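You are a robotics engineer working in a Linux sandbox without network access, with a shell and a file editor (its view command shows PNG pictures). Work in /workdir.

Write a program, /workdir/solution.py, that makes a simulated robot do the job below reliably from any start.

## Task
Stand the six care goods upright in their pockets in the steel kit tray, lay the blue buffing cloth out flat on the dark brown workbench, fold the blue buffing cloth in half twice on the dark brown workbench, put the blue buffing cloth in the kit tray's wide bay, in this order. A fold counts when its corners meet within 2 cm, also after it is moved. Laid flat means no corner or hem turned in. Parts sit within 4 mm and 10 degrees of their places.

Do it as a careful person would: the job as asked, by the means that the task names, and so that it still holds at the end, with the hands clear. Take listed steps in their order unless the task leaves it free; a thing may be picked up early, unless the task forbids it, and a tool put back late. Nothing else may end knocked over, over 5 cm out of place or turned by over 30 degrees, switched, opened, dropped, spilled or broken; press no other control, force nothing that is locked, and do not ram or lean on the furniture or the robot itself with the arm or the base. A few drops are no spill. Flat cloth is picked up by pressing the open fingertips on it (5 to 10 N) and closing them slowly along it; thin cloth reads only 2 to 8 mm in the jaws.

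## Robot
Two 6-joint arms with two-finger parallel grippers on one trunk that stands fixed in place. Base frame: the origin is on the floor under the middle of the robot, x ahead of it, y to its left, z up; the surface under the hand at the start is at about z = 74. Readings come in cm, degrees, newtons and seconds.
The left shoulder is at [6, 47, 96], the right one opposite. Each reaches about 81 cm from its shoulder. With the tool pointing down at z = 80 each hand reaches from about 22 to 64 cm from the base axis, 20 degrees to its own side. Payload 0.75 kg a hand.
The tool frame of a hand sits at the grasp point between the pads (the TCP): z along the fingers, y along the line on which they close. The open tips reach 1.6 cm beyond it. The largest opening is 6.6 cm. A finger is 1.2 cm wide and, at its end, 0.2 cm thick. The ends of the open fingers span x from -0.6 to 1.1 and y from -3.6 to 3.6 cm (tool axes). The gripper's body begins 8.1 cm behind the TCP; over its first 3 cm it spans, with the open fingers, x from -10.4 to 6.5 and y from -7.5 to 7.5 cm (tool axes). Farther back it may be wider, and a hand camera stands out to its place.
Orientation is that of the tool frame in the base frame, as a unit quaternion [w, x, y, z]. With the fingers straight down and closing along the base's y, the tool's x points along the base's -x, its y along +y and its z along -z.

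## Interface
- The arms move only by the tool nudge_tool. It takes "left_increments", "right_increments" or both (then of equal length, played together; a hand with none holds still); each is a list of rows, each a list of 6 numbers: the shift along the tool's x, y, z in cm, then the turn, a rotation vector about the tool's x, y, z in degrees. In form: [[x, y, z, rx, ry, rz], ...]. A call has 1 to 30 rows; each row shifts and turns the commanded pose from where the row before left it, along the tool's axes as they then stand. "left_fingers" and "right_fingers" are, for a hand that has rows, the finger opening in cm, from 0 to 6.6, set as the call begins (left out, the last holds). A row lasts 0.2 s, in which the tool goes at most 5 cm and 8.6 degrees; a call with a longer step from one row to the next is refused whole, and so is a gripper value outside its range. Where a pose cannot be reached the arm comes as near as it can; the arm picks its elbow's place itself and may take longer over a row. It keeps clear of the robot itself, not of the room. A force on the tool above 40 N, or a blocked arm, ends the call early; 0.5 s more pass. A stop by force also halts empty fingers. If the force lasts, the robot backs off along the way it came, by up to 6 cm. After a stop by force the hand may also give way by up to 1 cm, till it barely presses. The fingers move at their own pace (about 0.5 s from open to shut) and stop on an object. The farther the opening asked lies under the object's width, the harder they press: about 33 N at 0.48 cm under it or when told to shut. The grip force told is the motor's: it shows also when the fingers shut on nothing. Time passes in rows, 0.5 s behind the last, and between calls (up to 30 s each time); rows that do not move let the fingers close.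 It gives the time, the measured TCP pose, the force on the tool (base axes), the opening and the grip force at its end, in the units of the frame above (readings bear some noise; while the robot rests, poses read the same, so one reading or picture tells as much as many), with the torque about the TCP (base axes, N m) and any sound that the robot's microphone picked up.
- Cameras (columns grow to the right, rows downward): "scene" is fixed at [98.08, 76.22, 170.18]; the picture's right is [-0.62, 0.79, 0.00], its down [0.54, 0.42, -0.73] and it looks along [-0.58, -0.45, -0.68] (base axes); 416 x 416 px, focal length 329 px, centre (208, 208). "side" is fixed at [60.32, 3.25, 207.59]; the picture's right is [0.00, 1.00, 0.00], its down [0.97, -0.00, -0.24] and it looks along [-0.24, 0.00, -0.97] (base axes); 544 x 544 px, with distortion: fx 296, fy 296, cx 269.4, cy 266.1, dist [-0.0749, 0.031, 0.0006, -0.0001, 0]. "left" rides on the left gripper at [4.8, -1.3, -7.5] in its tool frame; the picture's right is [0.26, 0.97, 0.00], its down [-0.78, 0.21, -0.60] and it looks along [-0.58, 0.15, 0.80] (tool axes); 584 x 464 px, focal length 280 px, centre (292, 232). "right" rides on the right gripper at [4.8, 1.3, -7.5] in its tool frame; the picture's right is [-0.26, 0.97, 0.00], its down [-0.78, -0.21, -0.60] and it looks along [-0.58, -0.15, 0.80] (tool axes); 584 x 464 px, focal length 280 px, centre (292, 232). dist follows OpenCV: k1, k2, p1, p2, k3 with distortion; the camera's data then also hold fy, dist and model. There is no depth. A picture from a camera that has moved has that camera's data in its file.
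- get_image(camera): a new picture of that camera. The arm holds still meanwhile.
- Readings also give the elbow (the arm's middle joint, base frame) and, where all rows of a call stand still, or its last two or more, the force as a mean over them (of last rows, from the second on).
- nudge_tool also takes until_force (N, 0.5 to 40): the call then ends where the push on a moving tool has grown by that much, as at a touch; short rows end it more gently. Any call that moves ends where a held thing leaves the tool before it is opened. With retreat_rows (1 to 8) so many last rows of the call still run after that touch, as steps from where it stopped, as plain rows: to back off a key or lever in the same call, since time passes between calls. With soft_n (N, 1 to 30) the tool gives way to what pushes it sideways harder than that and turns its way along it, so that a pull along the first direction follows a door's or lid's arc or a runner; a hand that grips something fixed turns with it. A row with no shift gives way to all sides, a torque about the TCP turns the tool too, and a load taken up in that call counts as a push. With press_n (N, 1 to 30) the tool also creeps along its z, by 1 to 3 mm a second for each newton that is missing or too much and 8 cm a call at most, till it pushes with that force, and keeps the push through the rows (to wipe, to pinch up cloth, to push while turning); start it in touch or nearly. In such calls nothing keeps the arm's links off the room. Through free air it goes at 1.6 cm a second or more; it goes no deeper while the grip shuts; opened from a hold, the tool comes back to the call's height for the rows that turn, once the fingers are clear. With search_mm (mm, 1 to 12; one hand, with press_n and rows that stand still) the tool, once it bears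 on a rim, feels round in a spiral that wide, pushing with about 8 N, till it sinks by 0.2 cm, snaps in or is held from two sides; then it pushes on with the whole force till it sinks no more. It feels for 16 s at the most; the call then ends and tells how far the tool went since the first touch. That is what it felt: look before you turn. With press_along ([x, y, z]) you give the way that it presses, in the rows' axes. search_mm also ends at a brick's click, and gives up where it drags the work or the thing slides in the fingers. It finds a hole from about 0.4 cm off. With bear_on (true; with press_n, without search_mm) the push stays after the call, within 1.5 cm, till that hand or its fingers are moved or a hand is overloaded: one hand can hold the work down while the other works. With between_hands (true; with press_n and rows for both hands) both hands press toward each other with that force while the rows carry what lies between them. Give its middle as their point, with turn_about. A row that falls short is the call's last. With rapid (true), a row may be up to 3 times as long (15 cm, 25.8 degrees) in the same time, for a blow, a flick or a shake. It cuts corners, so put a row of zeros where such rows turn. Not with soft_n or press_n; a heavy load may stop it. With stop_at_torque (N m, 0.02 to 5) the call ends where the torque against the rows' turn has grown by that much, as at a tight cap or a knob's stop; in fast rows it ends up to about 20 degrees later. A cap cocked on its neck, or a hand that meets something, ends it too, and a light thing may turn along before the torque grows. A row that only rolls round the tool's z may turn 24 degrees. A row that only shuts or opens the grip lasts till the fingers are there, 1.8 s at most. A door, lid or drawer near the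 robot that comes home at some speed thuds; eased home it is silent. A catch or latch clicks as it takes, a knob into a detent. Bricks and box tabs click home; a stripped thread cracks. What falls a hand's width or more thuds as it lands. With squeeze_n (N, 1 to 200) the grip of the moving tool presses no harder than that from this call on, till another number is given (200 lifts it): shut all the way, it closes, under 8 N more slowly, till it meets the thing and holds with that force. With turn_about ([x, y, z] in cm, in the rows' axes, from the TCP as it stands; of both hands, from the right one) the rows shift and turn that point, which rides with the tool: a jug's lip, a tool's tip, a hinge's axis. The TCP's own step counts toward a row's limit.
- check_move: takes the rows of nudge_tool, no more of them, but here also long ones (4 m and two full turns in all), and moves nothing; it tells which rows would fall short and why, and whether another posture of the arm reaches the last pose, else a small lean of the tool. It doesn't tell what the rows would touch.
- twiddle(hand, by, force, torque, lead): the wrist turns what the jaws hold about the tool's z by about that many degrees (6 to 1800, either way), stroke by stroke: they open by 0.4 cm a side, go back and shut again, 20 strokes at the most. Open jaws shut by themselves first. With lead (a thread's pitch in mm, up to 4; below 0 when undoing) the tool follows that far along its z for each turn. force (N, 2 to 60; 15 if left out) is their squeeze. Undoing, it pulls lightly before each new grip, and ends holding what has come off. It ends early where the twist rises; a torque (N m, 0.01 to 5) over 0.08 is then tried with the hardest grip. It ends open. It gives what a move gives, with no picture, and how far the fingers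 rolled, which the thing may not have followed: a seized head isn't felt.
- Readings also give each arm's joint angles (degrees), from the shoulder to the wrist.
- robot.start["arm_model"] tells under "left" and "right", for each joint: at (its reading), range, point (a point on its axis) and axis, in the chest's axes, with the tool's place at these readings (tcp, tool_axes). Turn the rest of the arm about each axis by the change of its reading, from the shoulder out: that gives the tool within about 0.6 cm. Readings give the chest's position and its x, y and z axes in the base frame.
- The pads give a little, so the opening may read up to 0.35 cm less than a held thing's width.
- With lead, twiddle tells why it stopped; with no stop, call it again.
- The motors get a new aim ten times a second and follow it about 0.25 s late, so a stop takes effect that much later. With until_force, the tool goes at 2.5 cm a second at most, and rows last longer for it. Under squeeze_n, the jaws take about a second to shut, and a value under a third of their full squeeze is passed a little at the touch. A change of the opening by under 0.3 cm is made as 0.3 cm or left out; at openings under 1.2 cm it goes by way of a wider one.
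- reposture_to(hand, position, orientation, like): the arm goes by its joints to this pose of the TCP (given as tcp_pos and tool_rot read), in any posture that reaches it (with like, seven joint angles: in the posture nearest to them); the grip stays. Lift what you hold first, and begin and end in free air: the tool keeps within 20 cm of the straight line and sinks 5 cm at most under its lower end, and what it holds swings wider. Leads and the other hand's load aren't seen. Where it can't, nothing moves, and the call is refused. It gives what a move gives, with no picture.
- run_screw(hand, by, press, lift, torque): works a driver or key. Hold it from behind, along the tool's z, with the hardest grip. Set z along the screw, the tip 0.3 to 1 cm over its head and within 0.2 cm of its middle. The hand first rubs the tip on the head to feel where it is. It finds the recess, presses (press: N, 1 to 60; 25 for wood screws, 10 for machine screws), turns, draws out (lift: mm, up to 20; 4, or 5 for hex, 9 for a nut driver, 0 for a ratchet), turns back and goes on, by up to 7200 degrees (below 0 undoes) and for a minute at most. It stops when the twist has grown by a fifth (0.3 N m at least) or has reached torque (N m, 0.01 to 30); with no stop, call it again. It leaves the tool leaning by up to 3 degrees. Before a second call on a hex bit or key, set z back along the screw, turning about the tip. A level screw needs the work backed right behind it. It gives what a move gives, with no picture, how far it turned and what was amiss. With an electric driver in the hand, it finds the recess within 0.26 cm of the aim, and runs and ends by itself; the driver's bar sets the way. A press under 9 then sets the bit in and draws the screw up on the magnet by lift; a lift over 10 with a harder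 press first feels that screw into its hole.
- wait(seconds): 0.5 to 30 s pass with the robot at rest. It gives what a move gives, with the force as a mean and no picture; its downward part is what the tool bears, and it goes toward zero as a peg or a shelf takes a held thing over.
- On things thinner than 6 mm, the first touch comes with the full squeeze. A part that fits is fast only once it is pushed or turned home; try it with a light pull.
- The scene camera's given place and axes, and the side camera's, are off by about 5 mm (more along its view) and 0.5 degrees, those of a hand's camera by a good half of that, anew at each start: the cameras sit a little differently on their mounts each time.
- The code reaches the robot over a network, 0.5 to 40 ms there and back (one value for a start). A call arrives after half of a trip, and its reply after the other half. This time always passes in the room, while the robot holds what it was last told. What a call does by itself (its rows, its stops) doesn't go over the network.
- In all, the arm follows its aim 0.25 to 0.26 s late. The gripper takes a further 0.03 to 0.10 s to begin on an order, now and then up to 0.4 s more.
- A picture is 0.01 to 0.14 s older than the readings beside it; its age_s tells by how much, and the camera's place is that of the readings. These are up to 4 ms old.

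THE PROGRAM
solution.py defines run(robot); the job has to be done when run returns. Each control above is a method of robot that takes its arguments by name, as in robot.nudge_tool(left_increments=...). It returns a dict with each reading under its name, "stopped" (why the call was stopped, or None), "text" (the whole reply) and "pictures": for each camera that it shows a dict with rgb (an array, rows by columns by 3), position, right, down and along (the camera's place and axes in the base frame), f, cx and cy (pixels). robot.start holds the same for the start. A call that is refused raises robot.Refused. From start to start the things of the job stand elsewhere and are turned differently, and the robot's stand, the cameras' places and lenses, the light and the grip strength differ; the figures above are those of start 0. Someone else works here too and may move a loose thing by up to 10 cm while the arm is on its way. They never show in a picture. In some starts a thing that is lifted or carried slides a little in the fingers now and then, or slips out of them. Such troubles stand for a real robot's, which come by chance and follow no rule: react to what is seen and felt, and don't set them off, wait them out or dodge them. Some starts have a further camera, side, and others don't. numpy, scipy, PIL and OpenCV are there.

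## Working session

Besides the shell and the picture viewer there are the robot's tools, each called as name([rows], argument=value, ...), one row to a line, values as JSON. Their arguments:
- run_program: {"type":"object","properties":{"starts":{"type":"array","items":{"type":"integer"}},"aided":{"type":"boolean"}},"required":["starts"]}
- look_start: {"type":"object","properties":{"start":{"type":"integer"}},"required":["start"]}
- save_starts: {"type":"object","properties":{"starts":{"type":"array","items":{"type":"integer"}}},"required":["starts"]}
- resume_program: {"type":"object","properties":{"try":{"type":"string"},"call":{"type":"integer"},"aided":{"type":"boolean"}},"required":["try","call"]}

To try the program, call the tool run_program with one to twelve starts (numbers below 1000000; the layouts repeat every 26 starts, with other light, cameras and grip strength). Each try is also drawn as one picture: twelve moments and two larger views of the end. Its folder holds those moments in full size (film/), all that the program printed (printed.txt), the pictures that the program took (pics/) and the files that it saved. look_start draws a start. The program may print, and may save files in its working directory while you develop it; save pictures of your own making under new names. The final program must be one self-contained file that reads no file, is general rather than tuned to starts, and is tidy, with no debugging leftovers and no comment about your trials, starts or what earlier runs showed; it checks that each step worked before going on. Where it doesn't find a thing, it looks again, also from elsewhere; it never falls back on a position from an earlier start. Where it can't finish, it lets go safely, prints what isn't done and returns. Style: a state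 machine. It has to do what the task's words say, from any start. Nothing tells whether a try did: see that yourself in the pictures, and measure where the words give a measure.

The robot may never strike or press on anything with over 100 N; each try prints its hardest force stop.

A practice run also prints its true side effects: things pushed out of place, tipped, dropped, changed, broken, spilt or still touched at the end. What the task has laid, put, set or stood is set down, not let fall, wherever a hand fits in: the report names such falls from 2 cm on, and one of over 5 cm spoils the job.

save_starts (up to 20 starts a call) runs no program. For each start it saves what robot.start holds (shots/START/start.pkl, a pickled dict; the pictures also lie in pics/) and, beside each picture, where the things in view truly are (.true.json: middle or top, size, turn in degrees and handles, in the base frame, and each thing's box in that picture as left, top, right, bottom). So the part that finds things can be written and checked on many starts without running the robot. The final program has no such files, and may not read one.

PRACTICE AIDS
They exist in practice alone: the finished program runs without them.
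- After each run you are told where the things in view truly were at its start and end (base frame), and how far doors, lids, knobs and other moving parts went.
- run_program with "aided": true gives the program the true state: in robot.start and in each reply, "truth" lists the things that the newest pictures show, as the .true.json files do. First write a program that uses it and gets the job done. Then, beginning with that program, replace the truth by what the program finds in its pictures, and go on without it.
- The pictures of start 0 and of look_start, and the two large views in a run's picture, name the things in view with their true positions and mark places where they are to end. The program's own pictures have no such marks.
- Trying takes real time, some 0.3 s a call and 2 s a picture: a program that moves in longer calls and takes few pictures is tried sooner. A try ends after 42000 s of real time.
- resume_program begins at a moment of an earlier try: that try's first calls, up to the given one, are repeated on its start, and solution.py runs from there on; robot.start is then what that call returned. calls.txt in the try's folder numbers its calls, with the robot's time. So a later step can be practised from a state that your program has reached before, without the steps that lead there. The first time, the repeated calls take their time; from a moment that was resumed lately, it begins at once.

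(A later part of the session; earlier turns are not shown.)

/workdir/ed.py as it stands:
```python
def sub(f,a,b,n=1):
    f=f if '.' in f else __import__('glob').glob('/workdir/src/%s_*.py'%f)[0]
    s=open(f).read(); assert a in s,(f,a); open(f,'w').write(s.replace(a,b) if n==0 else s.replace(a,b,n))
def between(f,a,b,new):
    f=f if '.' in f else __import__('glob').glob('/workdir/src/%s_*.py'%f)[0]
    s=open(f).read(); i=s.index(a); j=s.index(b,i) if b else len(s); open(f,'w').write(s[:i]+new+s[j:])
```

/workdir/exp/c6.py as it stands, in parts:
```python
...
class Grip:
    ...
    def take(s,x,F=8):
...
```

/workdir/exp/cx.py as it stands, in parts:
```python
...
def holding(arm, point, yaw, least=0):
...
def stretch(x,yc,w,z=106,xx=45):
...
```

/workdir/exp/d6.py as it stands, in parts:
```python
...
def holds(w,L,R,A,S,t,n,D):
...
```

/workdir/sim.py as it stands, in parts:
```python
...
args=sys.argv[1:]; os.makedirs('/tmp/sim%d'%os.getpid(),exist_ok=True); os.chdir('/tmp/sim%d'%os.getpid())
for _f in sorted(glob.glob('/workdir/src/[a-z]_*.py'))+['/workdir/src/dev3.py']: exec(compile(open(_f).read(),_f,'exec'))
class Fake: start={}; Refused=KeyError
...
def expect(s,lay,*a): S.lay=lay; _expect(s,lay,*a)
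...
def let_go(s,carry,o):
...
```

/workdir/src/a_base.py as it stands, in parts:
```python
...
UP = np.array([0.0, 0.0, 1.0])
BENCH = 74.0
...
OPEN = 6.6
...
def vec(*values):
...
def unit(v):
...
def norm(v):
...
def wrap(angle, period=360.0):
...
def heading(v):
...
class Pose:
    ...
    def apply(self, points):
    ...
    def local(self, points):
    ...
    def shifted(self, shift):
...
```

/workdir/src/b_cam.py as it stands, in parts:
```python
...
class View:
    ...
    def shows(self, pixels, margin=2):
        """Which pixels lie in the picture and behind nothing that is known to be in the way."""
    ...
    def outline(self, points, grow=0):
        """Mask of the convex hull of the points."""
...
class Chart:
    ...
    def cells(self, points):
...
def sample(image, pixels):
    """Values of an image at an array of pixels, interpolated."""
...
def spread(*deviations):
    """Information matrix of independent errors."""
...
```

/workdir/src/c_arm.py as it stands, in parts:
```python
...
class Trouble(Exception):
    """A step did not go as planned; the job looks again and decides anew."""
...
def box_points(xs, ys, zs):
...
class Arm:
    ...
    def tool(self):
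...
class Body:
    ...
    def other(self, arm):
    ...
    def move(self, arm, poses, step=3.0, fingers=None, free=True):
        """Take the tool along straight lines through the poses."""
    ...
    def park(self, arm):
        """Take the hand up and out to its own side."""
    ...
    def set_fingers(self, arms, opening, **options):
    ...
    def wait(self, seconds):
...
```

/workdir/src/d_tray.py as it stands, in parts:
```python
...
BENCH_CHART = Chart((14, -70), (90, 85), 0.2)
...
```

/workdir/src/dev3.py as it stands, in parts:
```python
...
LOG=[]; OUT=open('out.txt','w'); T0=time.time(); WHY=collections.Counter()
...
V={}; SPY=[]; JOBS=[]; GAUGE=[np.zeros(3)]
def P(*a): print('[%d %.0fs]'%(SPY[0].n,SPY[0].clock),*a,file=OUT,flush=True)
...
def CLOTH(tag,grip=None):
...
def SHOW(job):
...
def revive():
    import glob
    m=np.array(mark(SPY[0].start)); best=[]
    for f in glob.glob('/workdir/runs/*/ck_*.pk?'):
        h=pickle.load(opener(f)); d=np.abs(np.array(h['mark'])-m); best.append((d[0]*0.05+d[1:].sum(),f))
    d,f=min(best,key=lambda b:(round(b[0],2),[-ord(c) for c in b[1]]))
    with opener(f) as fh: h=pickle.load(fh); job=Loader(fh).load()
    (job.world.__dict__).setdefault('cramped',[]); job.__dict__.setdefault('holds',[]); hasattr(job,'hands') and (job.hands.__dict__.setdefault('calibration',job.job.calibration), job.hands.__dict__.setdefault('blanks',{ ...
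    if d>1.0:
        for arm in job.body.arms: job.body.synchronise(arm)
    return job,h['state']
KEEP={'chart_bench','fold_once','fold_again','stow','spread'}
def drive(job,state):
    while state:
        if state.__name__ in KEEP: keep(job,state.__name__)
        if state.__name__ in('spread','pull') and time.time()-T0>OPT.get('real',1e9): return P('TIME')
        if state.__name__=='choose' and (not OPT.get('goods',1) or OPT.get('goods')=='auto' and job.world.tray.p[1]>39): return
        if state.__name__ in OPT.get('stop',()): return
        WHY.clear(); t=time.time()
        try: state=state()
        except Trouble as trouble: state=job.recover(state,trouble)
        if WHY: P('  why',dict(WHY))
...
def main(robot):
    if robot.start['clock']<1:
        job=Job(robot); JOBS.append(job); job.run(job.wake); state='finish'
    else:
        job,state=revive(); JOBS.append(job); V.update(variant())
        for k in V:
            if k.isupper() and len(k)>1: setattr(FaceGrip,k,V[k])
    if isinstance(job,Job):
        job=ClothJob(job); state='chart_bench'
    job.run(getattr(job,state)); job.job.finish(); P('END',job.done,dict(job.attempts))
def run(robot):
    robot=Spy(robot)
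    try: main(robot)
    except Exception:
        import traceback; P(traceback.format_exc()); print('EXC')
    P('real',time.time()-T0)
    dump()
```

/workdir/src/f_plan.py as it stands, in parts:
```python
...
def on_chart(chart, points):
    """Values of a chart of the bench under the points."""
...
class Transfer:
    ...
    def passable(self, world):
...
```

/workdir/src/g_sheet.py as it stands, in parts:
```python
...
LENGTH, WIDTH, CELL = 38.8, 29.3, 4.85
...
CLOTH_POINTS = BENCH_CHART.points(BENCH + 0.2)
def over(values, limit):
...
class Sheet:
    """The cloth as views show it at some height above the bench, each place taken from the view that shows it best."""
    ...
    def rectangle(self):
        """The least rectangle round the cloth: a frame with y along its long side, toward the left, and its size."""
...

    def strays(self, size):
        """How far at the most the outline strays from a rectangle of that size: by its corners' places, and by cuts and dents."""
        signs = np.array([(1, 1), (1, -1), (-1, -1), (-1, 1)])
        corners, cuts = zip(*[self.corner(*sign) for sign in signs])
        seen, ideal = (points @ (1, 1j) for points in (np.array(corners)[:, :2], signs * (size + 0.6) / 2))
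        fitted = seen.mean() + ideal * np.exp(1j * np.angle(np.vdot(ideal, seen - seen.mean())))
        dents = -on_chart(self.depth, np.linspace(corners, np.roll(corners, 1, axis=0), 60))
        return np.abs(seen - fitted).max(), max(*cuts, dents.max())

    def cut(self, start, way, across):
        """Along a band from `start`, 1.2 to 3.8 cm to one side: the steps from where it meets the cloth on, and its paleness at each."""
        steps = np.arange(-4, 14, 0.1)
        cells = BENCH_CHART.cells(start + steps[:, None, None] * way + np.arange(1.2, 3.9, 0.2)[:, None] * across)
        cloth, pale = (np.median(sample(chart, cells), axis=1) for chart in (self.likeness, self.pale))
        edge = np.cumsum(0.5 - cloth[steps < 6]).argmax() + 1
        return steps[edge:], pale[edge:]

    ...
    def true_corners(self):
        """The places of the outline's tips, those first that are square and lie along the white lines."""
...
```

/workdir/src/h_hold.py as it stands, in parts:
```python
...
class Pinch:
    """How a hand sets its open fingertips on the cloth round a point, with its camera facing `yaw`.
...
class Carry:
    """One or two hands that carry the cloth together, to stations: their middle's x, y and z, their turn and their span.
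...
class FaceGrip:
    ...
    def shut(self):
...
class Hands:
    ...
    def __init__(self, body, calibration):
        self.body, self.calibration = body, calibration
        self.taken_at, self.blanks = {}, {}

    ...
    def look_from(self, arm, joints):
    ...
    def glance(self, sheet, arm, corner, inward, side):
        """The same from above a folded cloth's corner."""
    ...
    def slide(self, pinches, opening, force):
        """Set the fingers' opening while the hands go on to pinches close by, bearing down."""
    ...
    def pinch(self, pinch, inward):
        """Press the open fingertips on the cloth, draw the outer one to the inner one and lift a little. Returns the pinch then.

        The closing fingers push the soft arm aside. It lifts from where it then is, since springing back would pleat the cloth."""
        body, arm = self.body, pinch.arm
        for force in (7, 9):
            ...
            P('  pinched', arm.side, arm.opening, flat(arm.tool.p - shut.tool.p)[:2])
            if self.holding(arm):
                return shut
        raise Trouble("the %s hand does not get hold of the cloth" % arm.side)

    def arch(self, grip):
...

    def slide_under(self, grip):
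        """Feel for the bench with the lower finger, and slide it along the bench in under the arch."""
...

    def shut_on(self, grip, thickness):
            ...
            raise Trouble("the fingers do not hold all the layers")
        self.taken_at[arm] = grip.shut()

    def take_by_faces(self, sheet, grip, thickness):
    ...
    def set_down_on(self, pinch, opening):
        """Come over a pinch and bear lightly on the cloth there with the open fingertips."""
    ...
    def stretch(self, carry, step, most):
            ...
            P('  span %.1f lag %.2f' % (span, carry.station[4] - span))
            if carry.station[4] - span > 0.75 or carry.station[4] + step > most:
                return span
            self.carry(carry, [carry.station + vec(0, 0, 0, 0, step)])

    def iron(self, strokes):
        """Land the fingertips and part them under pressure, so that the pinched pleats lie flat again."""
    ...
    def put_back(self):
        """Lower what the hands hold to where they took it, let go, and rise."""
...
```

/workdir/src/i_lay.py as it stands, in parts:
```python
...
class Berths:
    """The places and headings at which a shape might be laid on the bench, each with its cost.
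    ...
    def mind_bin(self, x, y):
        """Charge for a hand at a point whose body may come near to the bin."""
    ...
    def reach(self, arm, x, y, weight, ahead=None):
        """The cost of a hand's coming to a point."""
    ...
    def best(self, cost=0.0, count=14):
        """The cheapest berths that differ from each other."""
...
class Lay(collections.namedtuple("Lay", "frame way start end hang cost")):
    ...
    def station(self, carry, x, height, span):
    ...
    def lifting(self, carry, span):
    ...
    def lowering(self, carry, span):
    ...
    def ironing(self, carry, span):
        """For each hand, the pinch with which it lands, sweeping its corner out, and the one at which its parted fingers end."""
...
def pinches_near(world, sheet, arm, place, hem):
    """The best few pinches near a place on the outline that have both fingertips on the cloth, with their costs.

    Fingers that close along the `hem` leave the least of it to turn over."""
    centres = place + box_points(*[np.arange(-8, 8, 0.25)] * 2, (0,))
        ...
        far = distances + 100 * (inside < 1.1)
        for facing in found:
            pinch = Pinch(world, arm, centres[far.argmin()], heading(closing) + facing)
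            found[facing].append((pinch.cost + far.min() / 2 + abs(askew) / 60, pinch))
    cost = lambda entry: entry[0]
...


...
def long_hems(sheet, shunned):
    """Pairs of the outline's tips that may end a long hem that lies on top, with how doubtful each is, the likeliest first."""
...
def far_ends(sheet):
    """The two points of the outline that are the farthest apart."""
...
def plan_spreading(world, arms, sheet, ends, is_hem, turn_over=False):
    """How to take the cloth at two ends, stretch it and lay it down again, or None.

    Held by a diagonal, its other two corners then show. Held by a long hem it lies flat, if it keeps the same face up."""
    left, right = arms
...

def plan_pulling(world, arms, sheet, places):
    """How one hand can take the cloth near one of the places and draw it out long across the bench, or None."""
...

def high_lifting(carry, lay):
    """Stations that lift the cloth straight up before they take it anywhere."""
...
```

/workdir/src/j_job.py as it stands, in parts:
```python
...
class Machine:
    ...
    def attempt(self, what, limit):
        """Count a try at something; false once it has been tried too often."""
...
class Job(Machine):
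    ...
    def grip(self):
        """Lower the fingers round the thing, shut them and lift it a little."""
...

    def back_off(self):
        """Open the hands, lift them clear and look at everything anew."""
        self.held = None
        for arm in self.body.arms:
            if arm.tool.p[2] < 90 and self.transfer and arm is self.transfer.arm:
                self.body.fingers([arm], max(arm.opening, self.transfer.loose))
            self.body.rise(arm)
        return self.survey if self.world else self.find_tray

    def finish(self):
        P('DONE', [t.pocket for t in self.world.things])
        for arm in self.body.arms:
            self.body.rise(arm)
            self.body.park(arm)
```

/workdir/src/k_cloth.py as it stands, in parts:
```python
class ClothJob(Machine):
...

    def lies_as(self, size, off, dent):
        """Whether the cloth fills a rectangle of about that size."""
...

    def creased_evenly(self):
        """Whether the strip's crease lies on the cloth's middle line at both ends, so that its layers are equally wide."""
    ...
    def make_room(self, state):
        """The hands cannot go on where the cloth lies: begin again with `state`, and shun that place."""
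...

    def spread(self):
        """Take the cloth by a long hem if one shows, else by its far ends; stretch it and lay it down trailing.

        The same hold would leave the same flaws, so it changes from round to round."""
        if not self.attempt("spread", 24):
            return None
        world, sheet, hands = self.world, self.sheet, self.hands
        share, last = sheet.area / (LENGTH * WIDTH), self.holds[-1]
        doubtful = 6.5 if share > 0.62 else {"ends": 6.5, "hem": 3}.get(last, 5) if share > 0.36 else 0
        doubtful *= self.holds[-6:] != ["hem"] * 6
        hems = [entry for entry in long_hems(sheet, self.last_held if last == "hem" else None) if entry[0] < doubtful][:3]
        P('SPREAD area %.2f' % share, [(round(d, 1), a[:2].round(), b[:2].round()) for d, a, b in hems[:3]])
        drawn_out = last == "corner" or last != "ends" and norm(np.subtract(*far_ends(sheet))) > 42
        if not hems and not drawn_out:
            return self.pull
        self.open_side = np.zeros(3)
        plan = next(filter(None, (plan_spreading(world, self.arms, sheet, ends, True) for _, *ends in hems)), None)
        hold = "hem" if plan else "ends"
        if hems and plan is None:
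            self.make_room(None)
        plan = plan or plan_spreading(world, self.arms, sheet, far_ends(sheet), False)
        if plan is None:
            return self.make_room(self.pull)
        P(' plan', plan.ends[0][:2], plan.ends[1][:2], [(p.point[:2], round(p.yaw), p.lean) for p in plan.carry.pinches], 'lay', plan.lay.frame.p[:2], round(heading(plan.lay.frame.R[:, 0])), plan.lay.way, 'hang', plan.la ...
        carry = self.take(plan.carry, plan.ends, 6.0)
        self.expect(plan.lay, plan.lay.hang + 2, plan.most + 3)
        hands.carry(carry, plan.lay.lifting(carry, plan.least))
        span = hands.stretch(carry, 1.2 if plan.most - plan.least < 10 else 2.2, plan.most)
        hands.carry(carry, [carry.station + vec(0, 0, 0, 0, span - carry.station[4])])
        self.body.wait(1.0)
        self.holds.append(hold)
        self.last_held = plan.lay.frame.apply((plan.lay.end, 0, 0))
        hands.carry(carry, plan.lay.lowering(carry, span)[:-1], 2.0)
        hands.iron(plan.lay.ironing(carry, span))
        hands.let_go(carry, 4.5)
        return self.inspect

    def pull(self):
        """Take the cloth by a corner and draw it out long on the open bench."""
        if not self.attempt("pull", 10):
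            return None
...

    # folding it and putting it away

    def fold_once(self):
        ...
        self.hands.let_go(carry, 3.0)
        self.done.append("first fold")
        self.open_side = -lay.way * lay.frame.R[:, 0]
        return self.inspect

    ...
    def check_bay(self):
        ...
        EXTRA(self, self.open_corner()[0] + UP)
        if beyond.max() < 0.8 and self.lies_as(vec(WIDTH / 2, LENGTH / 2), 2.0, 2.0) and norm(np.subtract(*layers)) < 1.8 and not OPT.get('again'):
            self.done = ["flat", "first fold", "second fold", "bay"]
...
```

```bash
cd /workdir && cp -r src bak/src_178 && python3 - <<'E'
from ed import *
between('g','    def strays(self, size):','    def cut(self','''    def hems_meet(self, far, left):
        """The same by the hems well away from that corner, which may be turned in."""
        frame, size = self.rectangle()
        points = size / 2 - frame.local(self.outline)[:, :2] * (far, left)
        corner = [np.median(points[np.argsort(np.abs(points[:, 1 - i] - 10) + points[:, i] / 4)[:30], i]) for i in (0, 1)]
        return frame.apply(np.append((size / 2 - corner) * (far, left), 0)), np.linalg.norm(points - corner, axis=1).min()

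    def strays(self, size, corner):
        """How far at the most the outline strays from a rectangle of that size: by its corners' places, their cuts, and its dents."""
        signs = np.array([(1, 1), (1, -1), (-1, -1), (-1, 1)])
        corners, cuts = map(np.array, zip(*[corner(*sign) for sign in signs]))
        seen, ideal = (points @ (1, 1j) for points in (corners[:, :2], signs * (size + 0.6) / 2))
        fitted = seen.mean() + ideal * np.exp(1j * np.angle(np.vdot(ideal, seen - seen.mean())))
        edges = np.linspace(corners, np.roll(corners, 1, axis=0), 60).reshape(-1, 3)
        uncut = (spatial.distance.cdist(edges, corners) > 2 * cuts).all(1)
        return vec(np.abs(seen - fitted).max(), cuts.max(), (-on_chart(self.depth, edges) * uncut).max())

    def turned_in(self, corner, ways):
        """Where the white lines put the flat cloth's corner, whose hems run these ways, and how much of its diagonal is missing."""
        steps, band = np.arange(0.5, 1.5, 0.02) * CELL, np.arange(1.2, 1.81, 0.05) * CELL
        for way, across in (ways, ways[::-1], ways):
            pale = np.median(sample(self.pale, BENCH_CHART.cells(corner + steps[:, None, None] * way + band[:, None] * across)), axis=1)
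            corner = corner + way * np.angle(over(pale, np.median(pale)) ** 2 @ np.exp(2j * np.pi * steps / CELL)) / (2 * np.pi) * CELL
        return corner, ((self.outline - corner) @ unit(ways.sum(0))).min()

    def across_weave(self, place, way):
        """How far a direction is from following the white lines round a place, from 0 to 1."""
        points = place + box_points(*[np.arange(-6, 6.1, 0.4)] * 2, (0,))
        weave = on_chart(self.weave, points) * (on_chart(self.depth, points) > 0.8)
        return (abs(weave.sum()) - (weave.sum() * np.exp(-4j * np.radians(heading(way)))).real) / (2 * np.abs(weave).sum() + 1e-3)

''')
# hands
sub('h','''    def slide_under(self, grip):''','''    def sweep_out(self, world, arm, point, outward):
        """Press the fingertips on the cloth and run one of them outward, to open a corner that is turned up."""
        for pinch in sorted((Pinch(world, arm, point, heading(outward) + facing) for facing in (90, -90)), key=lambda pinch: pinch.cost):
            end = pinch.shifted(3 * outward)
            if pinch.joints is not None and end.joints is not None and abs(end.lean - pinch.lean) < 12:
                self.set_down_on(pinch, 0.6)
                self.slide([end], OPEN, 4)
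                return self.body.move(arm, [end.tool.shifted(4 * UP)], 1.5, free=False)

    def slide_under(self, grip):''')
sub('h','''            if carry.station[4] - span > 0.75 or carry.station[4] + step > most:
                return span
''','''            step = 1.2 if carry.station[4] - span > 0.45 else step
            if carry.station[4] - span > 0.75 or carry.station[4] + step > most:
                return span
''')
sub('h','''            if self.holding(arm):
                return shut
''','''            if self.holding(arm):
                self.pinches[arm] = shut
                return shut
''')
sub('h','self.taken_at, self.blanks = {}, {}','self.taken_at, self.pinches, self.blanks = {}, {}, {}')
sub('h','''        self.taken_at[arm] = grip.shut()
''','''        self.taken_at[arm], self.pinches[arm] = grip.shut(), None
''')
# planning
sub('i','''    Fingers that close along the `hem` leave the least of it to turn over."""''','''    Fingers that close along the `hem` leave the least of it to turn over, and along the weave they hold best."""''')
sub('i','''        for facing in found:
            pinch = Pinch(world, arm, centres[far.argmin()], heading(closing) + facing)
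            found[facing].append((pinch.cost + far.min() / 2 + abs(askew) / 60, pinch))''','''        awkward = far.min() / 2 + abs(askew) / 60 + 2.2 * sheet.across_weave(place, closing)
        for facing in found:
            pinch = Pinch(world, arm, centres[far.argmin()], heading(closing) + facing)
            found[facing].append((pinch.cost + awkward, pinch))''')
between('i','def plan_pulling(','def high_lifting','''class Drawing:
    """Plans how one hand draws the cloth out long across the bench."""

    def __init__(self, world, arms):
        self.world, self.arms = world, arms
        self.berths = berths = Berths(world, 40.0, 22.0, 35.0, 90.0)
        berths.cost += sum(berths.reach(arm, 19 * arm.sign, 0, 4.0) for arm in arms)
        berths.mind_bin(-19, 0)

    def lay_for(self, carry):
        berths, arm = self.berths, carry.arms[0]
        cost = berths.reach(arm, berths.start, 0, 1.0) + berths.reach(arm, berths.end, 0, 6.0, berths.left)
        spin = wrap(berths.yaw + 90 * (berths.way - 1) - heading(carry.line))
        return next((lay for lay in berths.best(cost + np.abs(spin) / 120, 8)
                     if carry.passable(self.world, high_lifting(carry, lay) + lay.lowering(carry, 0))), None)

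    def hold_for(self, sheet, places):
        """The first of the places near which a hand can take the cloth, and the carry that does; or None."""
        for place in places:
            near = sheet.outline[np.linalg.norm(sheet.outline - place, axis=1) < 10]
            inward = unit((near - place).sum(0) + sheet.outline.mean(0) - place + vec(0.01, 0, 0))
            for arm in sorted(self.arms, key=lambda arm: norm(place - arm.shoulder)):
                for _, pinch in pinches_near(self.world, sheet, arm, place, inward)[:3]:
                    carry = Carry([pinch], pinch.point + 20 * inward)
                    if self.lay_for(carry):
                        return place, carry
        return None


''')
sub('i','''    Held by a diagonal, its other two corners then show. Held by a long hem it lies flat, if it keeps the same face up."""''',
'''    Held by a diagonal, its other two corners then show. Held by a long hem it lies flat, if it keeps the same face up;
    if it is turned over, the held hem stays folded back."""''')
# job
between('k','    def lies_as(','    def creased_evenly','''    def lies_as(self, size, limits, corner=None):
        """Whether the cloth fills a rectangle of that size, within limits on how it strays."""
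        strays = self.sheet.strays(size, corner or self.sheet.corner)
        P('  shape', self.sheet.rectangle()[1], np.round(strays, 2))
        return (strays < limits).all()

    def decide(self):
        """Go on from the last step whose result the bench shows."""
        self.expected = CLOTH_POINTS[::8, ::8][self.sheet.depth[::8, ::8] > -1]
        CLOTH('decide')
        SHOW(self)
        if self.done[-1:] == ["first fold"] and self.lies_as(vec(WIDTH / 2, LENGTH), (1.5, 1.5, 2.8)) and self.creased_evenly():
            return self.fold_again
        if self.done[-1:] == ["second fold"] and self.lies_as(vec(WIDTH / 2, LENGTH / 2), (1.8, 2.0, 2.5)):
            return self.stow
        self.done = []
        if self.lies_as(vec(WIDTH, LENGTH), (1.4, 5.2, 1.3), self.sheet.hems_meet):
            return self.groom
        if self.open_end.any():
            return self.pull
        return self.turn_over if self.holds[-2:] == ["again"] * 2 and self.sheet.area > 0.88 * LENGTH * WIDTH else self.spread

''')
between('k','    def spread(self):','    # folding it and putting','''    def spread(self):
        """Take the cloth by a long hem if one shows, else by its far ends, and lay it out.

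        The same hold would leave the same flaws, so it changes from round to round."""
        if not self.attempt("spread", 60):
            return None
        world, sheet = self.world, self.sheet
        share, last = sheet.area / (LENGTH * WIDTH), self.holds[-1]
        doubtful = 6.5 if share > 0.62 else {"ends": 6.5, "hem": 3}.get(last, 5) if share > 0.36 else 0
        doubtful *= self.holds[-5:] != ["hem"] * 5
        hems = [entry for entry in long_hems(sheet, None if last in ("corner", "ends") else self.last_held)
                if entry[0] < doubtful + 4 * (share > 0.85)][:3]
        P('SPREAD area %.2f' % share, [(round(d, 1), a[:2].round(), b[:2].round()) for d, a, b in hems[:3]])
        drawn_out = last == "corner" or last != "ends" and norm(np.subtract(*far_ends(sheet))) > 42
        if not hems and not drawn_out:
            return self.pull
        plan = next(filter(None, (plan_spreading(world, self.arms, sheet, ends, True) for _, *ends in hems)), None)
        hold = "ends" if plan is None else "again" if share > 0.88 else "hem"
        if hems and plan is None:
            self.make_room(None)
        plan = plan or plan_spreading(world, self.arms, sheet, far_ends(sheet), False)
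        return self.make_room(self.pull) if plan is None else self.lay_out(plan, hold)

    def turn_over(self):
        """Lay the cloth with its other face up. What curls downward tucks under at each landing; turned up, it opens."""
        if not self.attempt("spread", 60):
            return None
        plans = (plan_spreading(self.world, self.arms, self.sheet, ends, True, True) for doubt, *ends in long_hems(self.sheet, None)[:3] if doubt < 9)
        plan = next(filter(None, plans), None)
        return self.spread if plan is None else self.lay_out(plan, "over")

    def lay_out(self, plan, hold):
        """Take the cloth in both hands, stretch it and lay it down trailing."""
        hands, lay = self.hands, plan.lay
        P(' plan', plan.ends[0][:2], plan.ends[1][:2], [(p.point[:2], round(p.yaw), p.lean) for p in plan.carry.pinches], 'lay', lay.frame.p[:2], round(heading(lay.frame.R[:, 0])), lay.way, 'hang', lay.hang, 'cost %.1f' % lay.cost, hold)
        carry = self.take(plan.carry, plan.ends, 6.0)
        self.open_side = np.zeros(3)
        self.expect(lay, lay.hang + 2, plan.most + 3)
        hands.carry(carry, lay.lifting(carry, plan.least))
        span = hands.stretch(carry, 1.2 if plan.most - plan.least < 10 else 2.2, plan.most)
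        hands.carry(carry, [carry.station + vec(0, 0, 0, 0, span - carry.station[4])])
        self.body.wait(1.0)
        self.holds.append(hold)
        self.last_held = lay.frame.apply((lay.end, 0, 0))
        *lowering, landing = lay.lowering(carry, span)
        if hold == "over":
            hands.carry(carry, lowering + [landing + vec(0, 0, 0.8, 0, 0)], 2.0)
        else:
            hands.carry(carry, lowering, 2.0)
            hands.iron(lay.ironing(carry, span))
        hands.let_go(carry, 4.5)
        return self.inspect

    def pull(self):
        """Take the cloth by a corner, to draw it out."""
        if not self.attempt("pull", 30):
            return None
        sheet = self.sheet
        middle = sheet.outline.mean(0)
        places = sorted(sheet.true_corners(), key=lambda place: (middle - place) @ (self.open_side + self.open_end))
        self.open_side = self.open_end = np.zeros(3)
        found = Drawing(self.world, self.arms).hold_for(sheet, places + far_ends(sheet) + [middle])
        if found is None:
            raise Trouble("neither hand reaches the cloth")
        place, carry = found
        P('PULL', place[:2], carry.arms[0].side, round(carry.pinches[0].yaw))
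        return self.draw_out(self.take(carry, [place], 6.0))

    def draw_out(self, carry):
        """Lay the cloth that hangs from one hand out long on the open bench."""
        hands, lay = self.hands, Drawing(self.world, self.arms).lay_for(carry)
        if lay is None:
            raise Trouble("there is no room to draw the cloth out")
        self.expect(lay, 48, 24)
        hands.carry(carry, high_lifting(carry, lay))
        self.holds.append("corner")
        hands.carry(carry, lay.lowering(carry, 0)[:-1], 2.0)
        hands.iron(lay.ironing(carry, 0))
        hands.let_go(carry, 4.5)
        return self.inspect

    def groom(self):
        """Look closely at each corner and sweep out those that are turned in. One that stays so is tucked under."""
        frame = self.sheet.rectangle()[0]
        for arm, far in itertools.product(sorted(self.arms, key=lambda arm: norm(arm.tool.p - frame.p)), (1, -1)):
            corner, ways = self.sheet.hems_meet(far, arm.sign)[0], -(frame.R[:, :2] * (far, arm.sign)).T
            view, shift = self.hands.glance(self.sheet, arm, corner, ways[0], -ways[1])
            corner, inward, before = corner + shift, unit(ways.sum(0)), np.inf
            while True:
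                corner, missing = self.close_up(view, 0.15).turned_in(corner, ways)
                P('  corner', arm.side, far, 'missing %.2f' % missing); LOG[-1].update(tag='set', at=corner + 3 * inward, note='%.1f' % missing)
                if missing < V.get('ear', 0.9):
                    break
                if missing > before - 0.5:
                    return self.turn_over
                self.hands.sweep_out(self.world, arm, corner + (2 * missing + 1) * inward, -inward)
                view, before = self.hands.look_from(arm, view.q), missing
        CLOTH('groomed')
        self.done, self.holds = ["flat"], [None]
        return self.fold_once

''')
sub('k','''    def lies_as(self''','''    def close_up(self, view, height):
        """The cloth as a single view shows it."""
        sheet = Sheet(self.world, [view], height)
        if sheet.outline is None:
            raise Trouble("the cloth does not lie where it was seen")
        return sheet

    def lies_as(self''')
sub('k','''        self.done.append("first fold")
''','''        self.done.append("first fold")
        self.last_held = lay.frame.apply((lay.end, 0, 0))
''')
sub('k','self.lies_as(vec(WIDTH / 2, LENGTH / 2), 2.0, 2.0)','self.lies_as(vec(WIDTH / 2, LENGTH / 2), (2.0, 2.0, 2.5))')
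between('k','    def back_off(self):','def run(','''    def back_off(self):
        """Lay down what the hands still hold, and look again."""
        body, hands = self.body, self.hands
        holders = [arm for arm in self.arms if hands.holding(arm)]
        pinch = hands.pinches.pop(holders[0], None) if len(holders) == 1 else None
        if pinch and pinch.arm.tool.p[2] > BENCH + 12:
            free = body.other(pinch.arm)
            with contextlib.suppress(Slip):
                body.set_fingers([free], OPEN)
            body.park(free)
            carry = Carry([pinch], pinch.point - vec(0, 20 * pinch.arm.sign, 0))
            carry.station[2] = BENCH + 38
            return self.draw_out(carry)
        hands.put_back()
        return self.inspect


''')
sub('src/dev3.py',"job.hands.__dict__.setdefault('blanks',{}),","job.hands.__dict__.setdefault('blanks',{}), job.hands.__dict__.setdefault('pinches',{}),")
sub('src/dev3.py',"KEEP={'chart_bench','fold_once','fold_again','stow','spread'}","KEEP={'chart_bench','fold_once','fold_again','stow','spread','groom','pull'}")
sub('src/dev3.py',"if state.__name__ in('spread','pull') and time","if state.__name__ in('spread','pull','turn_over') and time")
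sub('src/dev3.py',"job.run(getattr(job,state))","job.run(getattr(job,V.get('state',state)))")
E
cat sim.py | head -80; cat ofl.py | head -50
```

```text
# offline run of the cloth states: exact arms, drawn pictures, scripted cloth
import sys,os,json,glob,traceback,types
args=sys.argv[1:]; os.makedirs('/tmp/sim%d'%os.getpid(),exist_ok=True); os.chdir('/tmp/sim%d'%os.getpid())
for _f in sorted(glob.glob('/workdir/src/[a-z]_*.py'))+['/workdir/src/dev3.py']: exec(compile(open(_f).read(),_f,'exec'))
class Fake: start={}; Refused=KeyError
Spy(Fake()); KEEP.clear(); VERBOSE='-v' in args; LINES=[]
def P(*a):
    t=' '.join(map(str,a))
    if VERBOSE or t.startswith(('FOLD','STOW','DRAG',' plan','PULL','TROUBLE','  why','END','BAY')): print(t[:230])
SHOW=lambda j:None; EXTRA=lambda *a:None
def truth(n):
    th={}
    for f in glob.glob('/workdir/shots/%d/pics/*.true.json'%n):
        for t in json.load(open(f))['things']: th[t['name']]=t
    return th
TEX=Chart((0,-120),(110,90),0.2); S=types.SimpleNamespace()
def rect(frame,a,b): return frame.apply(np.array([(-a,-b,0),(a,-b,0),(a,b,0),(-a,b,0)])/2)
def paint():
    im=np.full(TEX.shape+(3,),(150,150,135),np.uint8); T=Pose(S.table,np.eye(3))
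    for poly,col in ((rect(T,72,158),(59,55,54)),(rect(T.shifted(vec(25,-9.2,0)),36,27.5),(170,100,60)),(rect(T.shifted(vec(-3,-38,0)),15,15),(150,135,50)),(rect(S.tray,26.8,24.6),(170,170,170)),(S.cloth,(55,85,130))):
        im[TEX.polygon(poly)>0]=col
    S.im=im
def picture(self,cam):
    a=self.left if cam=='left' else self.right; pose=a.camera_at(a.q)[0]; SPY[0].n+=1
    pic=dict(rgb=np.zeros((464,584,3),np.uint8),position=pose.p,right=pose.R[:,0],down=pose.R[:,1],along=pose.R[:,2],f=280,cx=292,cy=232)
    pts=vec(25,-20,BENCH+0.2)+np.array([(0,0,0),(1,0,0),(1,1,0),(0,1,0)])*5; K=np.array([[280,0,291.5],[0,280,231.5],[0,0,1]])
    H=K@pose.R.T@np.column_stack([vec(0.2,0,0),vec(0,0.2,0),vec(*TEX.low,BENCH+0.2)-pose.p])
    pic['rgb']=cv2.warpPerspective(S.im,H,(584,464)); return View(pic)
def send(self,rows,fingers=None,**o):
    SPY[0].n+=1; SPY[0].clock+=0.5+0.2*max(map(len,rows.values()))
    for a,r in rows.items():
        assert all(norm(x[:3])<=5 and norm(x[3:])<=8.6 for x in r),('row too long',max(norm(x[:3]) for x in r),max(norm(x[3:]) for x in r))
        a.q=a.goal.copy()
        if fingers is not None: a.opening=max(fingers,0.37)
    g=arms_apart({a:a.q for a in self.arms})
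    if g<1: print('ARMS MEET %.1f'%g)
Body.send=send; Body.picture=picture; Body.wait=lambda s,t:None; Arm.learn_give=lambda s,m:None; Job.locate_tray=lambda s:(s.body.park(s.right),s.body.travel(s.left,next(s.left.viewpoints(s.world.tray.apply([0,0,FOAM]),(28,33,38),87))))
_expect=ClothJob.expect
def expect(s,lay,*a): S.lay=lay; _expect(s,lay,*a)
ClothJob.expect=expect
_let=Hands.let_go
def let_go(s,carry,o):
    _let(s,carry,o); l=S.lay; w=l.way
    if l.hang==26:
        S.cloth=rect(l.frame,WIDTH,LENGTH); S.hems+=1
        if S.hems==1:
            a,b=WIDTH/2,LENGTH/2; S.cloth=l.frame.apply(np.array([(-a,-b,0),(a-4,-b,0),(a,4-b,0),(a,b-4,0),(a-4,b,0),(-a,b,0)])*vec(w,1,1))
    elif l.hang==14.5: S.cloth=rect(l.frame,WIDTH/2,LENGTH)
    elif l.hang==22: S.cloth=l.frame.apply(np.array([(11.7,24.2,0),(-11.7,6.55,0),(-6.6,0,0),(-11.7,-6.55,0),(11.7,-24.2,0)])*vec(w,1,1))
    else: S.cloth=l.frame.apply(np.array([(21,0,0),(5,11,0),(-23,0,0),(5,-11,0)])*vec(w,1,1))
    paint()
Hands.let_go=let_go
_att=ClothJob.attempt
ClothJob.attempt=lambda s,w,l:_att(s,w,min(l,5))
World.chart_rim=lambda s,v:setattr(s,'to_bin',s.to_bin+1.5)
Sheet.alignment=lambda s,a,b,p=4:0.8
Hands.stretch=lambda s,c,step,most:most-3
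_ld=Hands.lay_down
def lay_down(s,arm,*a):
    _ld(s,arm,*a)
    S.cloth=rect(S.lay.frame@Pose((0,LENGTH/4,0),np.eye(3)),WIDTH/2,LENGTH/2) if arm.side=='right' else rect(S.tray@Pose((BAY,0,BENCH),np.eye(3)),WIDTH/2,LENGTH/2); paint()
Hands.lay_down=lay_down
Sheet.layer_corners=lambda s,c,*a:[c,c]
Sheet.creased_on_line=lambda *a:True
LOG.append({}); OPT.clear(); Body.look=_look
_dr=ClothJob.drag
def drag(s):
    e0=s.expected.mean(0); o=s.open_end.copy(); r=_dr(s)
    if r==s.inspect: S.cloth=s.expected.mean(0)+(S.cloth-e0)@about_z(heading(s.open_end)-heading(o)).T; paint()
    return r
ClothJob.drag=drag
TABLES={(55,-35.5):(4,6,7,10,11,13,14,16,17,22,25),(60,-30.5):(0,1,2,20),(60,-20.5):(9,),(60,-10.5):(3,8,12,15,18,19,21,23),(65,-10.5):(5,),(50,-40.5):(24,)}
for n in [int(a) for a in args if a!='-v']:
    S.hems=0; th=truth(n); t=th['steel kit tray']; S.tray=level_frame(*t['centre'][:2],t['yaw']); S.table=next(vec(*k,BENCH) for k,v in TABLES.items() if n in v)
    S.cloth=np.array(th['blue buffing cloth']['corners']); m=S.cloth.mean(0); S.cloth=m+(S.cloth-m)*1.1; paint()
    with open('/workdir/runs/014_start1/ck_277.pkl','rb') as fh: pickle.load(fh); job=Loader(fh).load()
    job.calibration=types.SimpleNamespace(touch=lambda *a:None); w=job.world; w.cramped=[]; w.move_tray(S.tray); pts=BENCH_CHART.points(BENCH); col=sample(S.im,TEX.cells(pts))
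    w.bare=col[...,0]==59; w.to_bin=distance_chart((col[...,0]==170)&(col[...,1]==100))-2.5; w.to_cloth=distance_chart(col[...,2]==130)
    print('== layout',n,'tray',S.tray.p[:2],round(t['yaw']),'table',S.table[:2]); SPY[0].n=SPY[0].clock=0; t0=time.time()
    c=ClothJob(job)
import sys,pickle,glob,gzip,os
_s=''.join(open(f).read() for f in sorted(glob.glob('/workdir/src/[a-k]_*.py')))+open('/workdir/src/dev3.py').read().replace("OUT=open('out.txt','w')","OUT=sys.stdout")
exec(compile(_s,'all','exec'))
class _R:
    n=0; clock=0; aided=False; truth=None
SPY.append(_R())
def ck(f):
    with opener(f) as fh: h=pickle.load(fh); job=Loader(fh).load()
    return job
```

```bash
cd /workdir && cat sh.py | head -30; grep -n "def hand_views" -A14 an.py; sed -i 's/^Sheet.creased_on_line=lambda \*a:True/Sheet.creased_on_line=lambda *a:True\nSheet.turned_in=lambda s,c,w:(c,((s.outline-c)@unit(w.sum(0))).min())/' sim.py; timeout 500 python3 -u sim.py 8 2>&1 | tail -22
```

```text
exec(open('an.py').read())
import re,gzip
def P(*a): pass
WHY=collections.Counter()
class Loader(pickle.Unpickler):
    def persistent_load(s,p): return None if p[0] in('none','robot') else globals()[p[1]] if p[0]=='cls' else KINDS[p[1]]
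def job_of(f):
    with (gzip.open(f) if f.endswith('z') else open(f,'rb')) as fh: pickle.load(fh); return Loader(fh).load()
def sheets(d):
    L,vs=hand_views(d); world=job_of(sorted(glob.glob('runs/%s/ck_*.pkz'%d),key=os.path.getmtime)[-1]).world; true=None
    for l in open('runs/%s/out.txt'%d):
        m=re.match(r'\[(\d+) .*TRUE decide open (\S+) top (\S+) (\[\[.*\]\])',l)
        if m: true=(float(m[2]),float(m[3]),np.array(eval(m[4]))+BENCH*UP)
        m=re.match(r'\[(\d+) .* views (\d+)',l)
        if m:
            s=Sheet(world); s.n=int(m[1]); s.true=true; s.run=d; s.views=[v for v in vs if v.n<=s.n][-int(m[2]):]
            for v in s.views: s.add(v)
            yield s
def mosaic(sheet,r=27,k=1.3,lines=(),text=''):
    im=np.zeros(BENCH_CHART.shape+(3,),np.uint8); best=np.zeros(BENCH_CHART.shape)
    for v in sheet.views:
        s=sharpness(v,CLOTH_POINTS); b=s>best; im[b]=sample(v.rgb,v.project(CLOTH_POINTS))[b]; best[b]=s[b]
    im=(255*(im/255.)**0.7).astype(np.uint8); px=lambda p:tuple(np.round(BENCH_CHART.cells(p)).astype(int).tolist())
    for t in sheet.tips(): cv2.circle(im,px(t.place),4,(255,0,0),1)
    if sheet.true:
        for c in sheet.true[2]: cv2.circle(im,px(c),1,(255,255,0),2)
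    for i,(a,b) in enumerate(lines): cv2.line(im,px(a),px(b),((0,255,0),(255,0,255))[i>0],1)
    im=cv2.getRectSubPix(im,(int(r*8),int(r*10)),tuple(map(float,BENCH_CHART.cells(sheet.rectangle()[0].p)))).transpose(1,0,2)[::-1,::-1]
    im=cv2.resize(np.ascontiguousarray(im),None,fx=k,fy=k); cv2.putText(im,'%s/%d %s'%(sheet.run.replace('_start','.'),sheet.n,text),(2,12),0,0.42,(255,255,0)); return im
21:def hand_views(d,want=lambda e:True):
22-    L=pickle.load(open(f'runs/{d}/log.pkl','rb')); out=[]
23-    fs=sorted([f[:-4] for f in glob.glob(f'runs/{d}/pics/*.png') if f.endswith(('_left.png','_right.png'))],key=lambda f:int(os.path.basename(f).split('_')[0]))
24-    fs=fs[-len(L['log']):]
25-    for e,f in zip(L['log'],fs):
26-        assert f.endswith(e["side"])
27-        if not want(e): continue
28-        j=json.load(open(f+'.json')); j['rgb']=cv2.imread(f+'.png')[:,:,::-1]
29-        v=View(j); v.given=v.pose; v.pose=Pose(*e['pose']); v.q=e['q']; v.e=e; v.bench_tint=e.get('tint',v.bench_tint); v.f=f; v.n=e['n']; v.side=e['side']
30-        v.tool=v.pose@Pose(*e['mount']).inverse()
31-        for side in(-1,1): v.hide(v.tool.apply(finger_points(side,e['opening'])),6)
32-        out.append(v)
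33-    return L,out
34-TRUE={'bottle':'polish bottle','jar':'wax jar','bar':'buffing bar','block':'scouring block','brush':'hand brush'}
35-def draw(im,v,t,col=(0,255,255),k=1,off=(0,0)):
== layout 8 tray [37.6 47.5] -89 table [ 60.  -10.5]
PULL [28.95 27.35] left 48
 plan [38.6 30.2] [ 38.6 -13. ] [(array([37.35, 25.95]), -45, 0.0), (array([38.6, -8. ]), 0, 0.0)] lay [46.   3.5] -6 1 hang 22.0 cost 0.6 ends
 plan [60.14 26.  ] [33.8  -1.95] [(array([57.14, 22.5 ]), -43, 0.0), (array([37.3 , -3.45]), 47, 0.0)] lay [41.5  0.5] 0 -1 hang 26.0 cost 1.7 hem
 plan [56.2 19.8] [ 56.2 -18.6] [(array([55.2, 16.3]), 0, 3.0), (array([ 55.2, -15.1]), 180, 7.0)] lay [41.5  0.5] 0 -1 hang 26.0 cost 1.7 over
FOLD1 [(array([41.5, 18. ]), -90, 0.0), (array([ 41.5, -16.8]), 90, 0.0)] lay [ 35.5 -20.5] 6 -1 cost 10.5
  why {'room left plate': 1, 'room right rags': 13, 'joints right': 3, 'room right plate': 2, 'joints left': 1}
FOLD2 [ 44.87 -39.07] [40.83 -0.37] -90 -10 0.0
FOLD2 gap 0.0 over 0.0
  why {'room right rags': 2, 'joints right': 2}
STOW [40.82 -0.36] 90 0 left 1.0 chi -0.9999999999999999
  why {'joints left': 1}
BAY beyond [-2.23 -2.44] gap 0.0
END ['flat', 'first fold', 'second fold', 'bay'] {'spread': 4, 'pull': 1, 'first fold': 1, 'second fold': 1, 'stow': 1} calls 216 sim 420 cpu 13
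```

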